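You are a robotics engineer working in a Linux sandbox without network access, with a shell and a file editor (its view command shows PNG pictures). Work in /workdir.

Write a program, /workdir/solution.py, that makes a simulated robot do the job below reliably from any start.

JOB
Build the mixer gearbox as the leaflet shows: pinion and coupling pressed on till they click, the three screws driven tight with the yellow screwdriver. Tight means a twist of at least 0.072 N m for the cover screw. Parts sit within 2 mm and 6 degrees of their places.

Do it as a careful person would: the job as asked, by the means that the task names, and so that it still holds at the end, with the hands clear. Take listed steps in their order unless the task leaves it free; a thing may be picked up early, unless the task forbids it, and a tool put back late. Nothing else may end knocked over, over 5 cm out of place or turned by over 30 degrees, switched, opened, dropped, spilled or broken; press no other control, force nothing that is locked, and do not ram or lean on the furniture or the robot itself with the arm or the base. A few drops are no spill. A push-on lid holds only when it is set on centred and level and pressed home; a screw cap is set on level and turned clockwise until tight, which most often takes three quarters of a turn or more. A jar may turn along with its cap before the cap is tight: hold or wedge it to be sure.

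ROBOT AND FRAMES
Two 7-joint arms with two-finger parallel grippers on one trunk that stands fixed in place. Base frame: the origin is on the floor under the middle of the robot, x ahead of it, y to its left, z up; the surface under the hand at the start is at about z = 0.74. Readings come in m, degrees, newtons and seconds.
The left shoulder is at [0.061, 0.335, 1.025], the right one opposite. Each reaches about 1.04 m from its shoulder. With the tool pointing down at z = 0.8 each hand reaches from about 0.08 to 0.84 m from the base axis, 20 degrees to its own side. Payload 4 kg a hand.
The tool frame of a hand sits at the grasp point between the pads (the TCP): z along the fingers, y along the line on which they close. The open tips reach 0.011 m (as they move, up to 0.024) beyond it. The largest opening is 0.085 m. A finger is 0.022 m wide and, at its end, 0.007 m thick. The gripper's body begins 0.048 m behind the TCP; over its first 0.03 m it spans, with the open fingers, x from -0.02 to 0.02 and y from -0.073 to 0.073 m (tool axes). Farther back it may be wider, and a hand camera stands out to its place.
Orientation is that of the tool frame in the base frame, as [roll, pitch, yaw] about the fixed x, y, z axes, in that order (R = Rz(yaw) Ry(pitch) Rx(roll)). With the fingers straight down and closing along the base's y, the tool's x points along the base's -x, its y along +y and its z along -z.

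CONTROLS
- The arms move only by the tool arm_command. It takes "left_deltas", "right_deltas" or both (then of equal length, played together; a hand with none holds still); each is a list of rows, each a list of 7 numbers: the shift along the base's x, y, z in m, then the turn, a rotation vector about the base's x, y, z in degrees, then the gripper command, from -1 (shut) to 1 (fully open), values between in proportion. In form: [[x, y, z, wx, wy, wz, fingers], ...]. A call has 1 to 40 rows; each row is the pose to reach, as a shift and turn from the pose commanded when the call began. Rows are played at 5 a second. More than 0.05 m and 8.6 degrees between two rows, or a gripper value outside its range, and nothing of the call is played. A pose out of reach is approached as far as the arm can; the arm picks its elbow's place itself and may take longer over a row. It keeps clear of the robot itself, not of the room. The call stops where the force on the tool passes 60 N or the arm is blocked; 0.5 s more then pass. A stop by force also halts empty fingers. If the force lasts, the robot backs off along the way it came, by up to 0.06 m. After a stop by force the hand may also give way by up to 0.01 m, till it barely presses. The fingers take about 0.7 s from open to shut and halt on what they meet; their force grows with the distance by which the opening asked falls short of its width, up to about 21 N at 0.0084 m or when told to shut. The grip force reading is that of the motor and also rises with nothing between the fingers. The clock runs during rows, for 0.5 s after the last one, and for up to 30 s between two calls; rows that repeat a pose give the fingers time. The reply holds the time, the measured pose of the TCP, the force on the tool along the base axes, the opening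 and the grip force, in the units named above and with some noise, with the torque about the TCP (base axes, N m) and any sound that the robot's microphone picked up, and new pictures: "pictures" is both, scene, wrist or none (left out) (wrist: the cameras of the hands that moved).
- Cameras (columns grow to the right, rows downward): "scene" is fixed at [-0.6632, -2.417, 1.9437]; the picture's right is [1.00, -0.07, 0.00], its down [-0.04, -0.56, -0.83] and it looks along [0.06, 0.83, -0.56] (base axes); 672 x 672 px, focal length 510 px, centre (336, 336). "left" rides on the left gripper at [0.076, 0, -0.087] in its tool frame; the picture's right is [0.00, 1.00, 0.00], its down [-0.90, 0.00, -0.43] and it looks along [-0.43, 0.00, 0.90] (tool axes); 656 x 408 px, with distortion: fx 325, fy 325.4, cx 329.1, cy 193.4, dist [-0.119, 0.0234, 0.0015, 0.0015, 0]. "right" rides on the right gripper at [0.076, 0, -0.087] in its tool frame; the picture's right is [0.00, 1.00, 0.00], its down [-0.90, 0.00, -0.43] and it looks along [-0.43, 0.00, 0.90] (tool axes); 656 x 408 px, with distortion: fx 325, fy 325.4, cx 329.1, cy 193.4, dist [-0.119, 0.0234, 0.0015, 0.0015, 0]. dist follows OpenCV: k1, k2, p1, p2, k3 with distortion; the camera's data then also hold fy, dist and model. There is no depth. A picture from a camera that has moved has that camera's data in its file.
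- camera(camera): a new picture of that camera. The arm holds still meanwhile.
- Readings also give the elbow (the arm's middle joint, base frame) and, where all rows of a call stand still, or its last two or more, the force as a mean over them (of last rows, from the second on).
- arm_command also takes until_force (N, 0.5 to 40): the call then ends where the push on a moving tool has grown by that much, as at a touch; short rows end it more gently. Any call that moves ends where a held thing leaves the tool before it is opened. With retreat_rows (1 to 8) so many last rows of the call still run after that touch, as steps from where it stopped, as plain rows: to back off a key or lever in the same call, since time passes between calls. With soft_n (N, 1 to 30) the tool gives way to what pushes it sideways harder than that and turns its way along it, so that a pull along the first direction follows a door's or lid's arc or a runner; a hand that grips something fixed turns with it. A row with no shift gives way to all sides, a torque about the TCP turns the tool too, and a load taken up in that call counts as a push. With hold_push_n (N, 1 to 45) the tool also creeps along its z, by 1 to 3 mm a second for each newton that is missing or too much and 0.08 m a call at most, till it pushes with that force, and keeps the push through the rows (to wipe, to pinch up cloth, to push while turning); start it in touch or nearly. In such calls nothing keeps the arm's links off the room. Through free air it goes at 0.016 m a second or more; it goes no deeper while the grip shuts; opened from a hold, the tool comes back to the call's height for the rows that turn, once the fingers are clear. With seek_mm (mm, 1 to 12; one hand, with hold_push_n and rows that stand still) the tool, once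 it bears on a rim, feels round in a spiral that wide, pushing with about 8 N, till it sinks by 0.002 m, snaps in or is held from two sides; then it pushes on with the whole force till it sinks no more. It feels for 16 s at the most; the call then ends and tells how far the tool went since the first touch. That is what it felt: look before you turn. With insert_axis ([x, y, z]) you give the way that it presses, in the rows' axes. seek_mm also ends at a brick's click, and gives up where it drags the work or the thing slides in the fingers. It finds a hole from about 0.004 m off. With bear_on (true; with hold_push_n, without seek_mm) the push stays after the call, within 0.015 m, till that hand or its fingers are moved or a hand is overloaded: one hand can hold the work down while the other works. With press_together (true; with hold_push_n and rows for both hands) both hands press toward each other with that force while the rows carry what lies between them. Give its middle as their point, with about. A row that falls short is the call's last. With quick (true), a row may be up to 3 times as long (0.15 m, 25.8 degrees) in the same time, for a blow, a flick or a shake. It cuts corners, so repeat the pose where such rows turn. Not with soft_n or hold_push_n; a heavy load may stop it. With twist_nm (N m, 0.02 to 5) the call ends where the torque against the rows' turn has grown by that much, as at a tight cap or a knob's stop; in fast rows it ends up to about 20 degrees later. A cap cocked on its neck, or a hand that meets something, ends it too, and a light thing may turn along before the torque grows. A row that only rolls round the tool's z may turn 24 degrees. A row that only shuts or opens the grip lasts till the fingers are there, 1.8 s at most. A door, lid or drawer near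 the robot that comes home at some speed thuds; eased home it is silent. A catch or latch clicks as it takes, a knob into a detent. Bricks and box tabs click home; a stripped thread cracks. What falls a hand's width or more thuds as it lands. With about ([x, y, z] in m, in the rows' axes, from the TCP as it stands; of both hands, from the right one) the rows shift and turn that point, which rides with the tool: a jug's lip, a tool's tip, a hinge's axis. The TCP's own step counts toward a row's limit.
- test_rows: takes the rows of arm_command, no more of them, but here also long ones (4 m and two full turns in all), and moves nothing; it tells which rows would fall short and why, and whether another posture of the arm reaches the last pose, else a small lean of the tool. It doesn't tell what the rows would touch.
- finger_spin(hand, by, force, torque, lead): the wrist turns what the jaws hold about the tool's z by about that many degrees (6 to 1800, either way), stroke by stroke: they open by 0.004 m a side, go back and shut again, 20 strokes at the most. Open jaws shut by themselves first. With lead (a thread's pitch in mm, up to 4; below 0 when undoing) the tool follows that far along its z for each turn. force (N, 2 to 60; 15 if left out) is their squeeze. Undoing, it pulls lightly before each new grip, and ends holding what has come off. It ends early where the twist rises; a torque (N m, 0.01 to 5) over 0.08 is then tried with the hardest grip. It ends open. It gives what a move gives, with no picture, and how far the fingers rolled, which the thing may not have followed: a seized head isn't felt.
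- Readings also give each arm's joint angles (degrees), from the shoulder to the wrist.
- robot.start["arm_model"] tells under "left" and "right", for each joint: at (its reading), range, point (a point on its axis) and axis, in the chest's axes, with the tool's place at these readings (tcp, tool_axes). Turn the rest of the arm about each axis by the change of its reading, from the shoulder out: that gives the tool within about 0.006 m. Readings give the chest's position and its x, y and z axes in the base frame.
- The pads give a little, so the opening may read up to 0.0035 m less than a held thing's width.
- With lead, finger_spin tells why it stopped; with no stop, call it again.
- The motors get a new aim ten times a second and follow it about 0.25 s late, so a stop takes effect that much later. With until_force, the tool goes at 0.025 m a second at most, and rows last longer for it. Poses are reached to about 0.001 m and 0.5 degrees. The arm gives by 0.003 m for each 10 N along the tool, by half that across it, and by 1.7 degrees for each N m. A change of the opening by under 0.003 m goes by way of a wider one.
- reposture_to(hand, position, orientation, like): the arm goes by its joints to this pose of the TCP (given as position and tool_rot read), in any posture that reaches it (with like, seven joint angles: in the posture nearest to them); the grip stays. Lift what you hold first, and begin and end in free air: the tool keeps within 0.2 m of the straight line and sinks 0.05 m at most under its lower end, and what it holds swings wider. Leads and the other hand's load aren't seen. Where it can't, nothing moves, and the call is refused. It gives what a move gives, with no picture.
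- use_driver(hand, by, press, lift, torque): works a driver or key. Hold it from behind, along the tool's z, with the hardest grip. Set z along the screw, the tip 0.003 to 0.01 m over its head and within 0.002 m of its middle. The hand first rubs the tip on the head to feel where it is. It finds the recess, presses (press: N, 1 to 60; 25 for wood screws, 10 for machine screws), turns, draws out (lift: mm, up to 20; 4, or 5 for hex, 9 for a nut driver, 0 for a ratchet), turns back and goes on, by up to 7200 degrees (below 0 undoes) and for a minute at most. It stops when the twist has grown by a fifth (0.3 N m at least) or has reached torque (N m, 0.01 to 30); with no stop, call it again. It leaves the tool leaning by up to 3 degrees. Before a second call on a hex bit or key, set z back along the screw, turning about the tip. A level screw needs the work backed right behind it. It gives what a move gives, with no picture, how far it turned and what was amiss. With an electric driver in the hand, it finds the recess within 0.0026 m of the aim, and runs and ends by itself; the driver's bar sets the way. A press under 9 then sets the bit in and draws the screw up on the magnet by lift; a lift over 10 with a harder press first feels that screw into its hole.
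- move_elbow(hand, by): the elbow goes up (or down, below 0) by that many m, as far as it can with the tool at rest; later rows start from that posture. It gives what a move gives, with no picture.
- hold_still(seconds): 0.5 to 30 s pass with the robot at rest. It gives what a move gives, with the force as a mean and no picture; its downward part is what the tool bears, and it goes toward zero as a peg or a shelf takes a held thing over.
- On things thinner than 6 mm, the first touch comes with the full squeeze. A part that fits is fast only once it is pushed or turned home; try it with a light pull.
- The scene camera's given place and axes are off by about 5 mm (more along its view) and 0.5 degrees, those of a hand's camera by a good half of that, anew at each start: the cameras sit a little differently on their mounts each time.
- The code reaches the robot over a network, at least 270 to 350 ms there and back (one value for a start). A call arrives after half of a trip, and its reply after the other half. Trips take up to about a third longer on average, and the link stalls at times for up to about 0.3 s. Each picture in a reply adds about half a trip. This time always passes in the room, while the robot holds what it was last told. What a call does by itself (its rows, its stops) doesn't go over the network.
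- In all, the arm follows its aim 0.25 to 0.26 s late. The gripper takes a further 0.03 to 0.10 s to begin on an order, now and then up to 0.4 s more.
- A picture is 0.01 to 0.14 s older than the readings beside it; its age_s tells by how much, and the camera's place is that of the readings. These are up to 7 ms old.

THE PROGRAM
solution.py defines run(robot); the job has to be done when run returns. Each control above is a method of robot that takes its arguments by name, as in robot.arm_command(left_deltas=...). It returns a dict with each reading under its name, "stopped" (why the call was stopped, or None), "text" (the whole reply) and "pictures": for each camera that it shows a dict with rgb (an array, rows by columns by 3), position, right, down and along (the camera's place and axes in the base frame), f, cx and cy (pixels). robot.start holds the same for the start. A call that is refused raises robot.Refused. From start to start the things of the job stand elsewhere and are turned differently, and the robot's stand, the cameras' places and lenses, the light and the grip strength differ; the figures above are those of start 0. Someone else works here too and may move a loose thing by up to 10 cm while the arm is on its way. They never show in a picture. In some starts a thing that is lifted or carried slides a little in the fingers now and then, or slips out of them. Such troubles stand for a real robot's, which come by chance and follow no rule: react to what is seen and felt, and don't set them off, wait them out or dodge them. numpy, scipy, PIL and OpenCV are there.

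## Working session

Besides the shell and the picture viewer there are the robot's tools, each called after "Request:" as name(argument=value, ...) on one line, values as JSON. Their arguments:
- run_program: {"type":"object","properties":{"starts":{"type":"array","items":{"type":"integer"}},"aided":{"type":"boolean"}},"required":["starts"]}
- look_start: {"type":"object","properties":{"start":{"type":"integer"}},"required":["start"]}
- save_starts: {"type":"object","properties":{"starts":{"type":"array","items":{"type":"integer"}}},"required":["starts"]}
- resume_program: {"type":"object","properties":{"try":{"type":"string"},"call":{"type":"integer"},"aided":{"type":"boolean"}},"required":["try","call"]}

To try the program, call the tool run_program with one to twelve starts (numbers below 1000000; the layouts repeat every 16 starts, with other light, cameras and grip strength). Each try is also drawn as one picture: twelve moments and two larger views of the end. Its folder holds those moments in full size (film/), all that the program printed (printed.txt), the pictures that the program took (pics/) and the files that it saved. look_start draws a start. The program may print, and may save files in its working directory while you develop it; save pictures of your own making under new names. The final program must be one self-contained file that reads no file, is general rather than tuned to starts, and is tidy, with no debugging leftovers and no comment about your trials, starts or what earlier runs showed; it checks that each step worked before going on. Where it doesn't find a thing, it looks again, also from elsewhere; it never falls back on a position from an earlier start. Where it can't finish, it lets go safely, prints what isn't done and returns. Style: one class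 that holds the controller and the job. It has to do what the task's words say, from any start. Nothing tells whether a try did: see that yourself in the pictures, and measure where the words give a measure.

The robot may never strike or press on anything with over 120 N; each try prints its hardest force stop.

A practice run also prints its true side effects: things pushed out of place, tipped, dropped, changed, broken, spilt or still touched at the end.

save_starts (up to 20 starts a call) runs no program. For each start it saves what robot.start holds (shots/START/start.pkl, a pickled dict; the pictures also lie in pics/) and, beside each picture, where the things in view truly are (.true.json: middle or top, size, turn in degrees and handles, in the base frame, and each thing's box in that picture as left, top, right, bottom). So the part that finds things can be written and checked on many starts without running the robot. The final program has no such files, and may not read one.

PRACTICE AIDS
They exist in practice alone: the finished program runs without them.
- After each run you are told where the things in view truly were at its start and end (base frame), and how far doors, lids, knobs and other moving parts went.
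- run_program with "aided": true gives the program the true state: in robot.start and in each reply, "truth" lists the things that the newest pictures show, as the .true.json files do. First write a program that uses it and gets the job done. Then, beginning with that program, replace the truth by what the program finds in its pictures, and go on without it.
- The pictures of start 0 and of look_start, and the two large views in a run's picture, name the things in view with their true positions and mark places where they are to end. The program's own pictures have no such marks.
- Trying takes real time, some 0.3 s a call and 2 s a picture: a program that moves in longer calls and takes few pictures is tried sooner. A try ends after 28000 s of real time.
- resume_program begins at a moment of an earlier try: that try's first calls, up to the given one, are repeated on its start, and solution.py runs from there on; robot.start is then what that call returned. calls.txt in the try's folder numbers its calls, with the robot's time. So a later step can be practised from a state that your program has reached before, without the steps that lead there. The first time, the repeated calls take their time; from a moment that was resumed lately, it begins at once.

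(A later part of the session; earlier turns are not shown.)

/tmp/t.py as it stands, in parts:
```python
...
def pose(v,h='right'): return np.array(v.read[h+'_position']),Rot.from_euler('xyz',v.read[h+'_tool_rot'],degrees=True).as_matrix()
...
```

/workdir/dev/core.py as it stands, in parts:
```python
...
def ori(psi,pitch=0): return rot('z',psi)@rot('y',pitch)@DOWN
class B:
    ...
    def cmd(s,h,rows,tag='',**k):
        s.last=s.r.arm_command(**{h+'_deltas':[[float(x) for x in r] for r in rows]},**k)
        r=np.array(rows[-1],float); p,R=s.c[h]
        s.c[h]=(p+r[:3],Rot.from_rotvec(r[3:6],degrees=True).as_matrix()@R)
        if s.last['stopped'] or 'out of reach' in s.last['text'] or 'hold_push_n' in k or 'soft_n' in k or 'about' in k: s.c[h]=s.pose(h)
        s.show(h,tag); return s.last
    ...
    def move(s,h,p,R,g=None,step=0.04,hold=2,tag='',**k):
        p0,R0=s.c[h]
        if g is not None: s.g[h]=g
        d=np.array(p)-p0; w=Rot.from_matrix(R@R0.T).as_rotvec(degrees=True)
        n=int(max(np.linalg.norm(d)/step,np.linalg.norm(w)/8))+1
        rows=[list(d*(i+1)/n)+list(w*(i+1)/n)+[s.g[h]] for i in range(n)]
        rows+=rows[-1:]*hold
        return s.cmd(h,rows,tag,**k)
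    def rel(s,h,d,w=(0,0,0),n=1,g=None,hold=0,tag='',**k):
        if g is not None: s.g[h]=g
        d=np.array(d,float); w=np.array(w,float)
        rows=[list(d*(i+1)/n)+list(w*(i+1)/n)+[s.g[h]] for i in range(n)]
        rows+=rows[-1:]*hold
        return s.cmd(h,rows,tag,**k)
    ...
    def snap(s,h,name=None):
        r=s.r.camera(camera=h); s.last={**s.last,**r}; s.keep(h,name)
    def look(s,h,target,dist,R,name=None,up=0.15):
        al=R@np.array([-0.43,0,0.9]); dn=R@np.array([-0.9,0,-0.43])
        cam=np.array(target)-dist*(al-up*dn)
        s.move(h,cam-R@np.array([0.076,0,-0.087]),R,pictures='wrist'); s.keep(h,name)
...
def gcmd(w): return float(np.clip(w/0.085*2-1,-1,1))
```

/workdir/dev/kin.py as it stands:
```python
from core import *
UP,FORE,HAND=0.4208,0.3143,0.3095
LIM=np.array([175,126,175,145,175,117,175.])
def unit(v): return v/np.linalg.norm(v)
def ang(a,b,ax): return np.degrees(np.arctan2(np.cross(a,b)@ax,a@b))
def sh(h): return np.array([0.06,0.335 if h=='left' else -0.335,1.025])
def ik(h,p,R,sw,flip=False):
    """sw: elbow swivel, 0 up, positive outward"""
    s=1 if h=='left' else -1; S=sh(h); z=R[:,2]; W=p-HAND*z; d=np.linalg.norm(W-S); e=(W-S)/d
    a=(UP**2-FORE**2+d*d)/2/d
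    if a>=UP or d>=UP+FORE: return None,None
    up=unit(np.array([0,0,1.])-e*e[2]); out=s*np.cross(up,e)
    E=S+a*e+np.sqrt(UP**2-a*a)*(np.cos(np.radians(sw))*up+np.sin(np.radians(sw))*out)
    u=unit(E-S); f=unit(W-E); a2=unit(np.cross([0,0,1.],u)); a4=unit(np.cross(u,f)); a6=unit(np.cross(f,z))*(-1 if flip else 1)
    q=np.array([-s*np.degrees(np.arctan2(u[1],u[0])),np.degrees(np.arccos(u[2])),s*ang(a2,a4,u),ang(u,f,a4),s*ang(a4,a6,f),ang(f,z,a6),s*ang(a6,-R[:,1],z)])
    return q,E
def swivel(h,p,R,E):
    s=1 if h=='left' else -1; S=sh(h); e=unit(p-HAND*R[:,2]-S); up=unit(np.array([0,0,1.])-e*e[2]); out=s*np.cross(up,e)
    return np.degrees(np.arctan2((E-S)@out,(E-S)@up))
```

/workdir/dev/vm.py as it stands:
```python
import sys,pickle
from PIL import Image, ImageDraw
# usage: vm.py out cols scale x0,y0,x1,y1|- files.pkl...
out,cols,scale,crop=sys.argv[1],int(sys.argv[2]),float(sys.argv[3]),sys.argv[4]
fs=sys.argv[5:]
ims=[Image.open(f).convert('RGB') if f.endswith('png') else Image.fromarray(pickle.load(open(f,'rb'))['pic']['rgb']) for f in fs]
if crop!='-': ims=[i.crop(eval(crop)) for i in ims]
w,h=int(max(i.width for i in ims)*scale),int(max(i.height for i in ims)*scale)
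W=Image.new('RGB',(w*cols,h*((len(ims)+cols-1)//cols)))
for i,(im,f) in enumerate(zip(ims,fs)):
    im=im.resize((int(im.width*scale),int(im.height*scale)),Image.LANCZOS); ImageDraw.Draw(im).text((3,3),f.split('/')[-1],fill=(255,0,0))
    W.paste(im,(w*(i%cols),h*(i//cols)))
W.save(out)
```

```bash
cd /workdir
cat > solution.py <<'E'
import sys; sys.path.insert(0,'/workdir/dev')
from exp3 import *
def run(robot):
    b=B(robot); b.show=lambda *a,**k:None
    b.move('left',[0.4,0.4,1.05],ori(45))
    h='right'; R=ori(-90); rng=np.random.default_rng(0)
    def err(P): 
        p,R1=b.pose(h); return np.round((p-P)*1000,1)
    def seq(pts):
        p0=b.c[h][0]; b.cmd(h,[list(p-p0)+[0,0,0,1] for p in pts])
    b.move(h,[0.5,-0.2,0.98],R)
    for name in ('plain','plain_same','slow','hold10','dither','until'):
        out=[]
        for i in range(6):
            P=np.array([0.55,-0.25,0.90])+(rng.uniform(-1,1,3)*[0.1,0.1,0.01] if name!='plain_same' else 0)
            if name=='plain_same': b.move(h,P+[0.1,0,0.06],R,hold=0)
            b.move(h,P+[0,0,0.05],R,hold=0); e0=err(P+[0,0,0.05]); z=np.array([0,0,0.001])
            if name.startswith('plain'): seq([P+z*d for d in (35,20,10,0,0,0)])
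            if name=='slow': seq([P+z*d for d in (35,20,14,10,8,6,4,3,2,1,0,0)])
            if name=='hold10': seq([P+z*d for d in (35,20,10)+(0,)*12])
            if name=='dither': seq([P+z*d for d in (35,20,10)]+[P+0.001*a*np.array([np.cos(k*2.2),np.sin(k*2.2),np.cos(k*2.9)]) for k,a in enumerate((3,3,2.5,2,1.6,1.2,.9,.6,.3,0,0))])
            if name=='until': b.move(h,P,R,step=0.01,until_force=5)
            e1=err(P); b.last=robot.hold_still(seconds=1.5); e2=err(P)
            line='%s hover %s land %s later %s'%(name,e0,e1,e2)
            if name in('plain','slow'):
                for k in range(3):
                    b.rel(h,-err(P)/1000*(1 if name=='plain' else 0.6),hold=1); line+=' corr %s'%err(P)
            print(line,flush=True)
    R=ori(-180); b.move(h,[0.5,-0.15,1.0],R)
    b.move('left',[0.45,0.25,1.05],ori(90),hold=0)
    b.look('left',[0.5,-0.15,1.06],0.34,ori(90,65),'grip',up=0.2)
    for psi in (-180,-270,-90):
        for w in (0.085,0.045,0.01):
            b.move(h,[0.5,-0.15,1.0],ori(psi),g=gcmd(w),hold=3); b.snap('left','grip')
            if psi==-180: break
            if psi==-90: break
    print('\n'*60)
E
```

```text
(no output)
```

Request:
run_program(starts=[13])

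```text
start 13: the program ran to its end; ended at 341 s after 165 calls; force stops 0; side effects: none; picture: runs/018_start13/film.png
truly, at the start (base frame, m): white gear middle [0.41, 0.094, 0.763], turned 37.0 degrees; blue gear middle [0.555, 0.097, 0.767], turned -95.0 degrees; black gear middle [0.49, 0.235, 0.78], turned 20.0 degrees; long bush middle [0.554, 0.226, 0.763], turned -113.0 degrees; short bush middle [0.643, 0.226, 0.759], turned 170.0 degrees; ball bearing middle [0.405, -0.08, 0.759], turned 117.0 degrees; gearbox cover middle [0.619, -0.345, 0.772], turned -84.0 degrees; brass pinion middle [0.716, -0.01, 0.763], turned -41.0 degrees; cover screw middle [0.696, -0.178, 0.763], turned -41.0 degrees; cover screw middle [0.686, -0.035, 0.763], turned 57.0 degrees; cover screw middle [0.502, -0.393, 0.763], turned 146.0 degrees; drive coupling middle [0.409, -0.203, 0.764], turned 40.0 degrees; gear case middle [0.59, -0.1, 0.802], turned -90.0 degrees; cross screwdriver middle [0.46, -0.365, 0.769], turned -90.0 degrees; green work board middle [0.565, -0.1, 0.752], turned -90.0 degrees; leaflet middle [0.858, -0.157, 0.873], turned -87.0 degrees
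truly, at the end (base frame, m): white gear middle [0.41, 0.094, 0.763], turned 37.0 degrees; blue gear middle [0.555, 0.097, 0.767], turned -95.0 degrees; black gear middle [0.49, 0.235, 0.78], turned 20.0 degrees; ball bearing middle [0.405, -0.08, 0.759], turned 117.0 degrees; gearbox cover middle [0.619, -0.345, 0.772], turned -84.0 degrees; brass pinion middle [0.716, -0.01, 0.763], turned -41.0 degrees; cover screw middle [0.696, -0.178, 0.763], turned -41.0 degrees; cover screw middle [0.686, -0.035, 0.763], turned 57.0 degrees; cover screw middle [0.502, -0.393, 0.763], turned 146.0 degrees; drive coupling middle [0.409, -0.203, 0.764], turned 40.0 degrees; gear case middle [0.59, -0.1, 0.802], turned -90.0 degrees; green work board middle [0.565, -0.1, 0.752], turned -90.0 degrees; cross screwdriver middle [0.46, -0.365, 0.769], turned -90.0 degrees; leaflet middle [0.858, -0.157, 0.873], turned -87.0 degrees
 [ 0.7  0.  -1.8] land [-0.7 -1.  -1.3] later [-0.7 -1.  -1.1]
plain_same hover [ 0.7 -2.1  1.3] land [-0.2 -0.4  0.4] later [-0.2 -0.4  0.5]
plain_same hover [-1.7 -1.   0.7] land [-0.2 -0.9 -0.8] later [-0.2 -0.9 -0.7]
plain_same hover [ 0.1 -2.   1.4] land [-0.1 -0.8 -0.3] later [-0.1 -0.8 -0.2]
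slow hover [ 1.1 -2.6  2.4] land [ 0.8 -0.3  0.7] later [ 0.8 -0.3  0.8] corr [-0.1 -0.4 -0.2] corr [-0.  -0.4 -0.2] corr [-0.   1.   0.9]
slow hover [-0.7 -0.6 -2.2] land [-0.7  0.2 -0.8] later [-0.6  0.4 -0.9] corr [-0.6  0.4 -0.9] corr [ 0.5 -0.4  0.4] corr [ 0.4  0.4 -0. ]
slow hover [-2.  -0.5 -1.2] land [ 0.8 -0.   0.6] later [0.8 0.1 0.8] corr [-0.1 -0.   0.9] corr [-0.4  0.1 -1.3] corr [ 0.8  0.3 -0.1]
slow hover [ 1.8  0.3 -0.5] land [ 1.4 -0.8 -0.1] later [ 1.4 -0.7  0.1] corr [-0.2  0.7 -0. ] corr [-0.1  0.7 -0.1] corr [ 0.1 -0.6 -0. ]
slow hover [-1.5 -0.4  1.1] land [-0.6 -0.1  0.6] later [-0.4 -0.3 -0.3] corr [ 0.6 -0.2 -0.4] corr [ 0.5 -0.1  1. ] corr [ 0.4 -0.2  0.9]
slow hover [-0.4 -1.  -0.3] land [0.  0.4 0.1] later [0.1 0.4 0.3] corr [ 0.1  0.4 -0.9] corr [ 0.4 -0.8 -0. ] corr [0.3 0.4 0.1]
hold10 hover [-1.4  0.   1.6] land [0.7 1.6 1.8] later [0.7 1.6 1.8]
hold10 hover [ 1.8  0.7 -1.3] land [ 1.3  0.3 -0.4] later [ 1.3  0.3 -0.4]
hold10 hover [ 2.  -0.6  0.2] land [0.8 0.5 0.2] later [0.8 0.6 0.2]
hold10 hover [ 0.9 -1.5  0.6] land [ 0.9 -1.3 -0.6] later [ 0.9 -1.3 -0.6]
hold10 hover [0.9 0.4 0.4] land [ 1.3 -0.7  0.5] later [ 1.2 -0.7  0.5]
hold10 hover [ 0.9 -0.6 -0.8] land [0.5 0.3 0.1] later [0.5 0.3 0.1]
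dither hover [ 0.3 -3.  -1.7] land [-0.1  0.1 -0.2] later [-0.1  0.1 -0.2]
dither hover [-3.2 -0.2  2. ] land [-0.2 -0.2 -1. ] later [-0.2 -0.1 -1. ]
dither hover [ 0.6  0.6 -0.3] land [ 0.9 -0.6 -0.8] later [ 0.9 -0.5 -0.8]
dither hover [-2.6  1.7 -0.8] land [-0.9  0.8 -0.5] later [-0.9  0.9 -0.5]
dither hover [-0.8 -1.4  1.4] land [-0.2 -0.1  0.5] later [-0.2 -0.1  0.5]
dither hover [ 0.  -0.7  1.9] land [-1.  -0.2 -0.3] later [-1.  -0.2 -0.3]
until hover [2.2 1.7 0.3] land [ 0.5 -0.   0.1] later [ 0.6 -0.   0.3]
until hover [-0.3 -1.2 -1.8] land [-0.1  1.  -1.4] later [-0.1  1.  -1.3]
until hover [1.1 2.1 1.5] land [-1.   0.4  0.8] later [-0.9  0.4  1. ]
until hover [-0.7 -0.9  2. ] land [-1.5 -0.7  0.7] later [-1.4 -0.7  0.7]
until hover [ 2.1 -0.3 -0.7] land [-0.2 -0.5  1.1] later [-0.1 -0.5  1.3]
until hover [-1.9  0.  -0.6] land [-1.2 -0.2 -0.3] later [-1.2 -0.2 -0.2]
```

```bash
cd /workdir; grep . runs/018_start13/printed.txt | cut -c1-200; python dev/vm.py pics/a.png 3 0.9 - runs/018_start13/v_*.pkl
```

```text
plain hover [ 0.3  1.  -0.2] land [-1.1  1.4 -0.6] later [-1.1  1.4 -0.6] corr [ 0.8 -0.5 -0.7] corr [ 0.9 -0.4  0.5] corr [ 0.2 -0.7  0.1]
plain hover [-1.7 -0.8 -0.8] land [-2.   0.2 -1.8] later [-1.9  0.3 -1.6] corr [-0.1 -0.9  1. ] corr [0.7 0.3 0.8] corr [-0.5  0.1 -0.1]
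plain hover [ 2.1 -2.5 -1.1] land [-1.   1.2  0. ] later [-0.9  1.2  0.1] corr [ 0.2 -1.1  0.1] corr [0.2 0.3 0.2] corr [ 0.3 -1.1  0.2]
plain hover [0.3 1.2 0.6] land [1.2 1.6 0. ] later [1.2 1.6 0.1] corr [-1.   0.1 -0.1] corr [ 0.1  0.5 -0.1] corr [-0.1 -0.5  0.9]
plain hover [0.5 2.3 1.8] land [-0.6 -0.5  0. ] later [-0.6 -0.5  0.2] corr [ 0.3 -0.2  0. ] corr [ 0.1  0.9 -0.4] corr [-0.1 -0.3  0.3]
plain hover [-0.9  0.5  2.1] land [-0.9  0.1  0.7] later [-0.8 -0.   0.9] corr [ 1.1  0.4 -0.3] corr [ 1.1  0.3 -0.2] corr [ 0.1 -0.1 -0.1]
plain_same hover [ 0.1 -0.7  2.2] land [0.3 0.6 1.6] later [0.3 0.6 1.6]
plain_same hover [2.7 0.2 0.4] land [ 1.5 -0.1  0.7] later [ 1.5 -0.1  0.8]
plain_same hover [ 0.7  0.  -1.8] land [-0.7 -1.  -1.3] later [-0.7 -1.  -1.1]
plain_same hover [ 0.7 -2.1  1.3] land [-0.2 -0.4  0.4] later [-0.2 -0.4  0.5]
plain_same hover [-1.7 -1.   0.7] land [-0.2 -0.9 -0.8] later [-0.2 -0.9 -0.7]
plain_same hover [ 0.1 -2.   1.4] land [-0.1 -0.8 -0.3] later [-0.1 -0.8 -0.2]
slow hover [ 1.1 -2.6  2.4] land [ 0.8 -0.3  0.7] later [ 0.8 -0.3  0.8] corr [-0.1 -0.4 -0.2] corr [-0.  -0.4 -0.2] corr [-0.   1.   0.9]
slow hover [-0.7 -0.6 -2.2] land [-0.7  0.2 -0.8] later [-0.6  0.4 -0.9] corr [-0.6  0.4 -0.9] corr [ 0.5 -0.4  0.4] corr [ 0.4  0.4 -0. ]
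slow hover [-2.  -0.5 -1.2] land [ 0.8 -0.   0.6] later [0.8 0.1 0.8] corr [-0.1 -0.   0.9] corr [-0.4  0.1 -1.3] corr [ 0.8  0.3 -0.1]
slow hover [ 1.8  0.3 -0.5] land [ 1.4 -0.8 -0.1] later [ 1.4 -0.7  0.1] corr [-0.2  0.7 -0. ] corr [-0.1  0.7 -0.1] corr [ 0.1 -0.6 -0. ]
slow hover [-1.5 -0.4  1.1] land [-0.6 -0.1  0.6] later [-0.4 -0.3 -0.3] corr [ 0.6 -0.2 -0.4] corr [ 0.5 -0.1  1. ] corr [ 0.4 -0.2  0.9]
slow hover [-0.4 -1.  -0.3] land [0.  0.4 0.1] later [0.1 0.4 0.3] corr [ 0.1  0.4 -0.9] corr [ 0.4 -0.8 -0. ] corr [0.3 0.4 0.1]
hold10 hover [-1.4  0.   1.6] land [0.7 1.6 1.8] later [0.7 1.6 1.8]
hold10 hover [ 1.8  0.7 -1.3] land [ 1.3  0.3 -0.4] later [ 1.3  0.3 -0.4]
hold10 hover [ 2.  -0.6  0.2] land [0.8 0.5 0.2] later [0.8 0.6 0.2]
hold10 hover [ 0.9 -1.5  0.6] land [ 0.9 -1.3 -0.6] later [ 0.9 -1.3 -0.6]
hold10 hover [0.9 0.4 0.4] land [ 1.3 -0.7  0.5] later [ 1.2 -0.7  0.5]
hold10 hover [ 0.9 -0.6 -0.8] land [0.5 0.3 0.1] later [0.5 0.3 0.1]
dither hover [ 0.3 -3.  -1.7] land [-0.1  0.1 -0.2] later [-0.1  0.1 -0.2]
dither hover [-3.2 -0.2  2. ] land [-0.2 -0.2 -1. ] later [-0.2 -0.1 -1. ]
dither hover [ 0.6  0.6 -0.3] land [ 0.9 -0.6 -0.8] later [ 0.9 -0.5 -0.8]
dither hover [-2.6  1.7 -0.8] land [-0.9  0.8 -0.5] later [-0.9  0.9 -0.5]
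dither hover [-0.8 -1.4  1.4] land [-0.2 -0.1  0.5] later [-0.2 -0.1  0.5]
dither hover [ 0.  -0.7  1.9] land [-1.  -0.2 -0.3] later [-1.  -0.2 -0.3]
until hover [2.2 1.7 0.3] land [ 0.5 -0.   0.1] later [ 0.6 -0.   0.3]
until hover [-0.3 -1.2 -1.8] land [-0.1  1.  -1.4] later [-0.1  1.  -1.3]
until hover [1.1 2.1 1.5] land [-1.   0.4  0.8] later [-0.9  0.4  1. ]
until hover [-0.7 -0.9  2. ] land [-1.5 -0.7  0.7] later [-1.4 -0.7  0.7]
until hover [ 2.1 -0.3 -0.7] land [-0.2 -0.5  1.1] later [-0.1 -0.5  1.3]
until hover [-1.9  0.  -0.6] land [-1.2 -0.2 -0.3] later [-1.2 -0.2 -0.2]
```

View /workdir/pics/a.png

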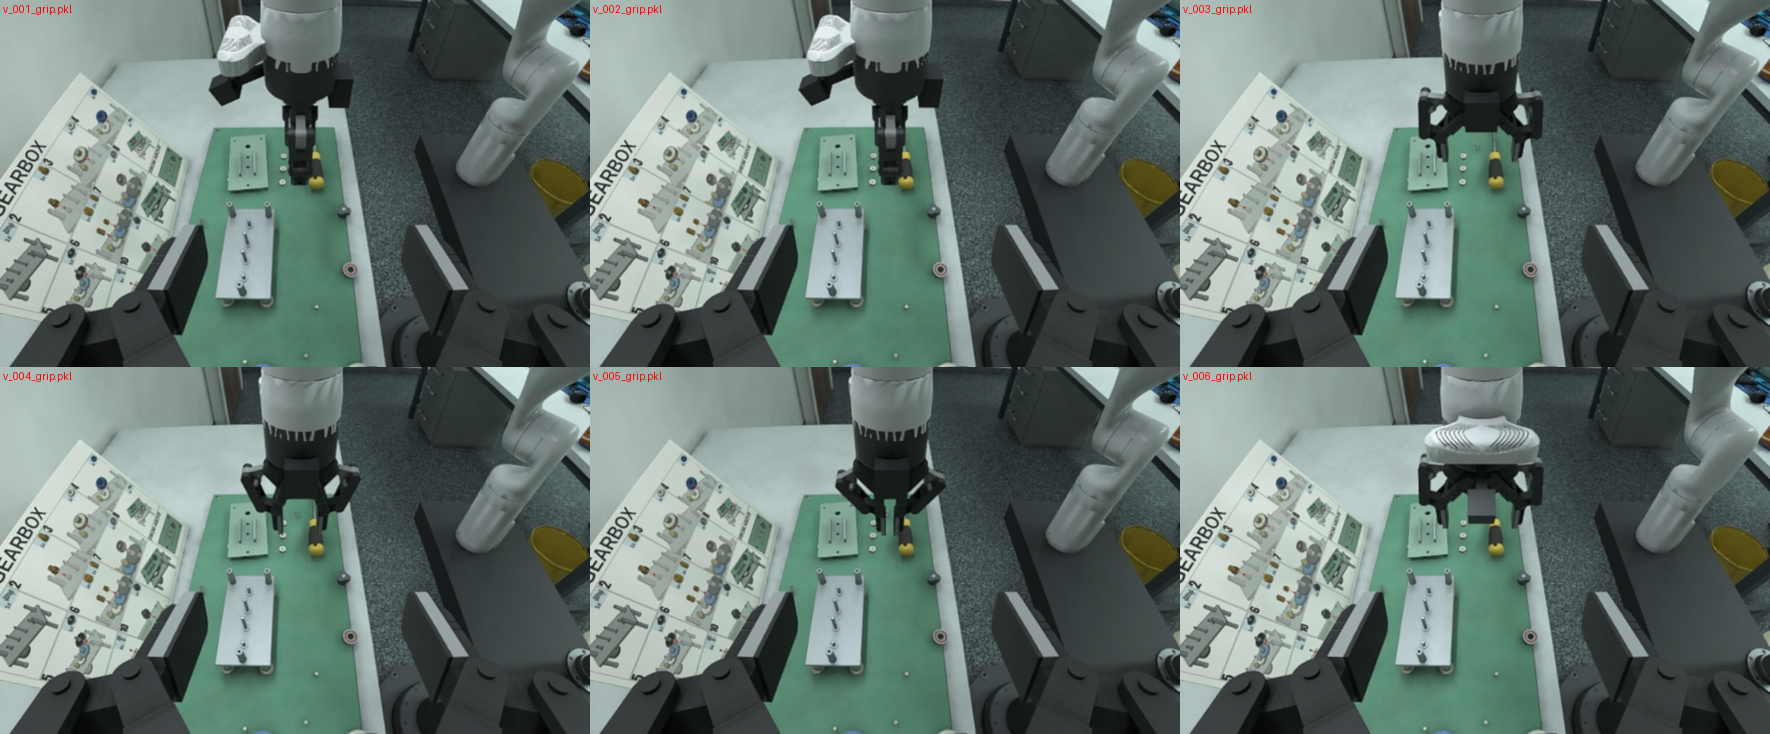

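```bash
cd /workdir; ls; ls dev runs
```

```text
dev
pics
runs
shots
solution.py
start0
dev:
__pycache__
core.py
exp1.py
exp2.py
exp3.py
kin.py
mont.py
vis.py
vm.py

runs:
002_start1
003_start8
004_start13
005_start13
006_start13
007_start13
008_start13
009_start13
010_start13
011_start13
012_start13
013_start13
014_start13
015_start13
016_start13
017_start13
018_start13
```

```bash
cd /workdir; cat dev/core.py dev/vis.py dev/kin.py
```

```text
import numpy as np, pickle, time
from scipy.spatial.transform import Rotation as Rot
DOWN=np.diag([-1.,1,-1])
def rot(ax,a):
    if isinstance(ax,str): ax=np.eye(3)['xyz'.index(ax)]
    ax=np.array(ax,float); return Rot.from_rotvec(ax/np.linalg.norm(ax)*a,degrees=True).as_matrix()
def ori(psi,pitch=0): return rot('z',psi)@rot('y',pitch)@DOWN
class B:
    def __init__(s,robot):
        s.r=robot; s.last=robot.start; s.g={'left':1,'right':1}; s.n=0; s.joints=False; s.c={h:s.pose(h) for h in('left','right')}; s.t0=time.time()
    def pose(s,h):
        return np.array(s.last[h+'_position']),Rot.from_euler('xyz',s.last[h+'_tool_rot'],degrees=True).as_matrix()
    def show(s,h,tag=''):
        L=s.last
        std=('time','left_','right_','chest','left joints','right joints')
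        extra=[l for l in L['text'].split('\n') if not l.startswith(std)]
        print(tag,'t',L['time'],'rt %.0f'%(time.time()-s.t0),h,L[h+'_position'],L[h+'_tool_rot'],'F',L.get(h+'_mean force',L[h+'_force']),'T',L[h+'_ft_torque'],'w',L[h+'_grip_width'],L[h+'_gripper_force'],'stop',(L['stopped'] or '')[:60],[e[:200] for e in extra if not e.startswith(('hardest','stops so','stopped in'))],*(('q',L[h+'_joint angles'],'el',L[h+'_elbow']) if s.joints else ()),flush=True)
    def cmd(s,h,rows,tag='',**k):
        s.last=s.r.arm_command(**{h+'_deltas':[[float(x) for x in r] for r in rows]},**k)
        r=np.array(rows[-1],float); p,R=s.c[h]
        s.c[h]=(p+r[:3],Rot.from_rotvec(r[3:6],degrees=True).as_matrix()@R)
        if s.last['stopped'] or 'out of reach' in s.last['text'] or 'hold_push_n' in k or 'soft_n' in k or 'about' in k: s.c[h]=s.pose(h)
        s.show(h,tag); return s.last
    def fine(s,h,p,R,tol=0.0002,n=3,**k):
        for i in range(n):
            p0,R0=s.pose(h); d=np.array(p)-p0; w=Rot.from_matrix(R@R0.T).as_rotvec(degrees=True)
            if np.linalg.norm(d)<tol and np.linalg.norm(w)<0.25: break
            s.rel(h,d,w,hold=2,tag='fine',**k)
    def move(s,h,p,R,g=None,step=0.04,hold=2,tag='',**k):
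        p0,R0=s.c[h]
        if g is not None: s.g[h]=g
        d=np.array(p)-p0; w=Rot.from_matrix(R@R0.T).as_rotvec(degrees=True)
        n=int(max(np.linalg.norm(d)/step,np.linalg.norm(w)/8))+1
        rows=[list(d*(i+1)/n)+list(w*(i+1)/n)+[s.g[h]] for i in range(n)]
        rows+=rows[-1:]*hold
        return s.cmd(h,rows,tag,**k)
    def rel(s,h,d,w=(0,0,0),n=1,g=None,hold=0,tag='',**k):
        if g is not None: s.g[h]=g
        d=np.array(d,float); w=np.array(w,float)
        rows=[list(d*(i+1)/n)+list(w*(i+1)/n)+[s.g[h]] for i in range(n)]
        rows+=rows[-1:]*hold
        return s.cmd(h,rows,tag,**k)
    def keep(s,h,name=None):
        s.n+=1
        pickle.dump({'pic':s.last['pictures'][h],'hand':h,'read':{k:v for k,v in s.last.items() if k not in('pictures','text')}},open(f'v_{s.n:03d}_{name or h}.pkl','wb'))
    def snap(s,h,name=None):
        r=s.r.camera(camera=h); s.last={**s.last,**r}; s.keep(h,name)
    def look(s,h,target,dist,R,name=None,up=0.15):
        al=R@np.array([-0.43,0,0.9]); dn=R@np.array([-0.9,0,-0.43])
        cam=np.array(target)-dist*(al-up*dn)
        s.move(h,cam-R@np.array([0.076,0,-0.087]),R,pictures='wrist'); s.keep(h,name)
    def truth(s):
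        for t in s.last.get('truth',[]): print('    ',t['name'],t['centre'],t['yaw'],t['tilt'],t['foot_top_z'])
def tip(w):
    L=0.05715; s=np.sin(np.radians(-5.9))+w/2/L
    return 0.011+L*(np.sqrt(1-s*s)-np.cos(np.radians(39.9)))
def gcmd(w): return float(np.clip(w/0.085*2-1,-1,1))
import numpy as np, cv2, pickle, glob
from scipy.spatial.transform import Rotation as Rot
from scipy.optimize import least_squares
class View:
    def __init__(s,pic,hand=None,err=None):
        s.rgb=pic['rgb']; s.hand=hand; s.pic=pic
        R=np.stack([pic['right'],pic['down'],pic['along']],1); u,_,v=np.linalg.svd(R); s.R0=u@v; s.p0=np.array(pic['position'],float)
        s.f=np.array([pic['f'],pic.get('fy',pic['f'])]); s.c=np.array([pic['cx'],pic['cy']]); s.k=np.array(pic.get('dist',[0]*5),float)
        s.set(np.zeros(6) if err is None else err)
    def set(s,e):
        s.p=s.p0+s.R0@e[:3]; s.R=s.R0@Rot.from_rotvec(e[3:6]).as_matrix()
    def proj(s,X):
        q=(np.asarray(X)-s.p)@s.R; x=q[...,0]/q[...,2]; y=q[...,1]/q[...,2]; r=x*x+y*y; k=s.k
        d=1+r*(k[0]+r*(k[1]+r*k[4]))
        return np.stack([x*d+2*k[2]*x*y+k[3]*(r+2*x*x),y*d+k[2]*(r+2*y*y)+2*k[3]*x*y],-1)*s.f+s.c
    def ray(s,uv):
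        uv=np.asarray(uv,float); K=np.array([[s.f[0],0,s.c[0]],[0,s.f[1],s.c[1]],[0,0,1]])
        n=cv2.undistortPointsIter(uv.reshape(-1,1,2),K,s.k,None,None,(3,30,1e-9)).reshape(uv.shape)
        d=np.concatenate([n,np.ones(n.shape[:-1]+(1,))],-1)@s.R.T
        return d
    def onz(s,uv,z):
        d=s.ray(uv); return s.p+d*((z-s.p[2])/d[...,2:3])
    def ortho(s,c,half,res,z=None):
        g=np.arange(-half,half+res/2,res); X,Y=np.meshgrid(-g,-g,indexing='ij')
        P=np.stack([X+c[0],Y+c[1],np.full_like(X,c[2])],-1); uv=s.proj(P).astype(np.float32)
        return cv2.remap(s.rgb,uv[...,0],uv[...,1],cv2.INTER_CUBIC),P
def load(pat):
    out=[]
    for f in sorted(glob.glob(pat)):
        d=pickle.load(open(f,'rb')); v=View(d['pic'],d['hand']); v.read=d['read']; v.name=f; out.append(v)
    return out
def dot(v,P,r,search=0.006):
    res=0.0002; im,G=v.ortho(P,search+2.5*r,res); g=im.astype(np.float32).mean(2)
    n=int(2.0*r/res); a=np.hypot(*np.meshgrid(np.arange(-n,n+1),np.arange(-n,n+1)))*res
    T=np.clip((a-r)/0.0006+0.5,0,1).astype(np.float32); M=(a<1.75*r).astype(np.float32)
    T=(T-(T*M).sum()/M.sum())*M
    S=cv2.matchTemplate(g,T,cv2.TM_CCORR)/np.abs(T).sum()*2
    i,j=np.unravel_index(S.argmax(),S.shape)
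    if not(0<i<S.shape[0]-1 and 0<j<S.shape[1]-1): return None,0
    di=(S[i-1,j]-S[i+1,j])/2/(S[i-1,j]-2*S[i,j]+S[i+1,j]); dj=(S[i,j-1]-S[i,j+1])/2/(S[i,j-1]-2*S[i,j]+S[i,j+1])
    Q=G[i+n,j+n]-np.array([di,dj,0])*res
    return v.proj(Q),S[i,j]
def grid(v,o,a,b,ra,rb,res,step=10,gamma=0.8):
    aa=np.arange(ra[0],ra[1],res); bb=np.arange(rb[0],rb[1],res)
    P=np.array(o)+(bb[:,None,None]*np.array(b)+aa[None,:,None]*np.array(a))/1000
    uv=v.proj(P).astype(np.float32); im=cv2.remap(v.rgb,uv[...,0],uv[...,1],cv2.INTER_CUBIC)
    im=(255*(im/255.)**gamma).astype(np.uint8)
    for z in range(int(np.ceil(rb[0]/step)*step),int(rb[1]),step):
        i=int(round((z-rb[0])/res)); im[i,::5]=(255,0,0); cv2.putText(im,str(z),(0,i),0,0.4,(255,255,0))
    for y in range(int(np.ceil(ra[0]/step)*step),int(ra[1]),step):
        j=int(round((y-ra[0])/res)); im[::5,j]=(255,0,0); cv2.putText(im,str(y),(j,im.shape[0]-4),0,0.4,(255,255,0))
    return im
from core import *
UP,FORE,HAND=0.4208,0.3143,0.3095
LIM=np.array([175,126,175,145,175,117,175.])
def unit(v): return v/np.linalg.norm(v)
def ang(a,b,ax): return np.degrees(np.arctan2(np.cross(a,b)@ax,a@b))
def sh(h): return np.array([0.06,0.335 if h=='left' else -0.335,1.025])
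def ik(h,p,R,sw,flip=False):
    """sw: elbow swivel, 0 up, positive outward"""
    s=1 if h=='left' else -1; S=sh(h); z=R[:,2]; W=p-HAND*z; d=np.linalg.norm(W-S); e=(W-S)/d
    a=(UP**2-FORE**2+d*d)/2/d
    if a>=UP or d>=UP+FORE: return None,None
    up=unit(np.array([0,0,1.])-e*e[2]); out=s*np.cross(up,e)
    E=S+a*e+np.sqrt(UP**2-a*a)*(np.cos(np.radians(sw))*up+np.sin(np.radians(sw))*out)
    u=unit(E-S); f=unit(W-E); a2=unit(np.cross([0,0,1.],u)); a4=unit(np.cross(u,f)); a6=unit(np.cross(f,z))*(-1 if flip else 1)
    q=np.array([-s*np.degrees(np.arctan2(u[1],u[0])),np.degrees(np.arccos(u[2])),s*ang(a2,a4,u),ang(u,f,a4),s*ang(a4,a6,f),ang(f,z,a6),s*ang(a6,-R[:,1],z)])
    return q,E
def swivel(h,p,R,E):
    s=1 if h=='left' else -1; S=sh(h); e=unit(p-HAND*R[:,2]-S); up=unit(np.array([0,0,1.])-e*e[2]); out=s*np.cross(up,e)
    return np.degrees(np.arctan2((E-S)@out,(E-S)@up))
```

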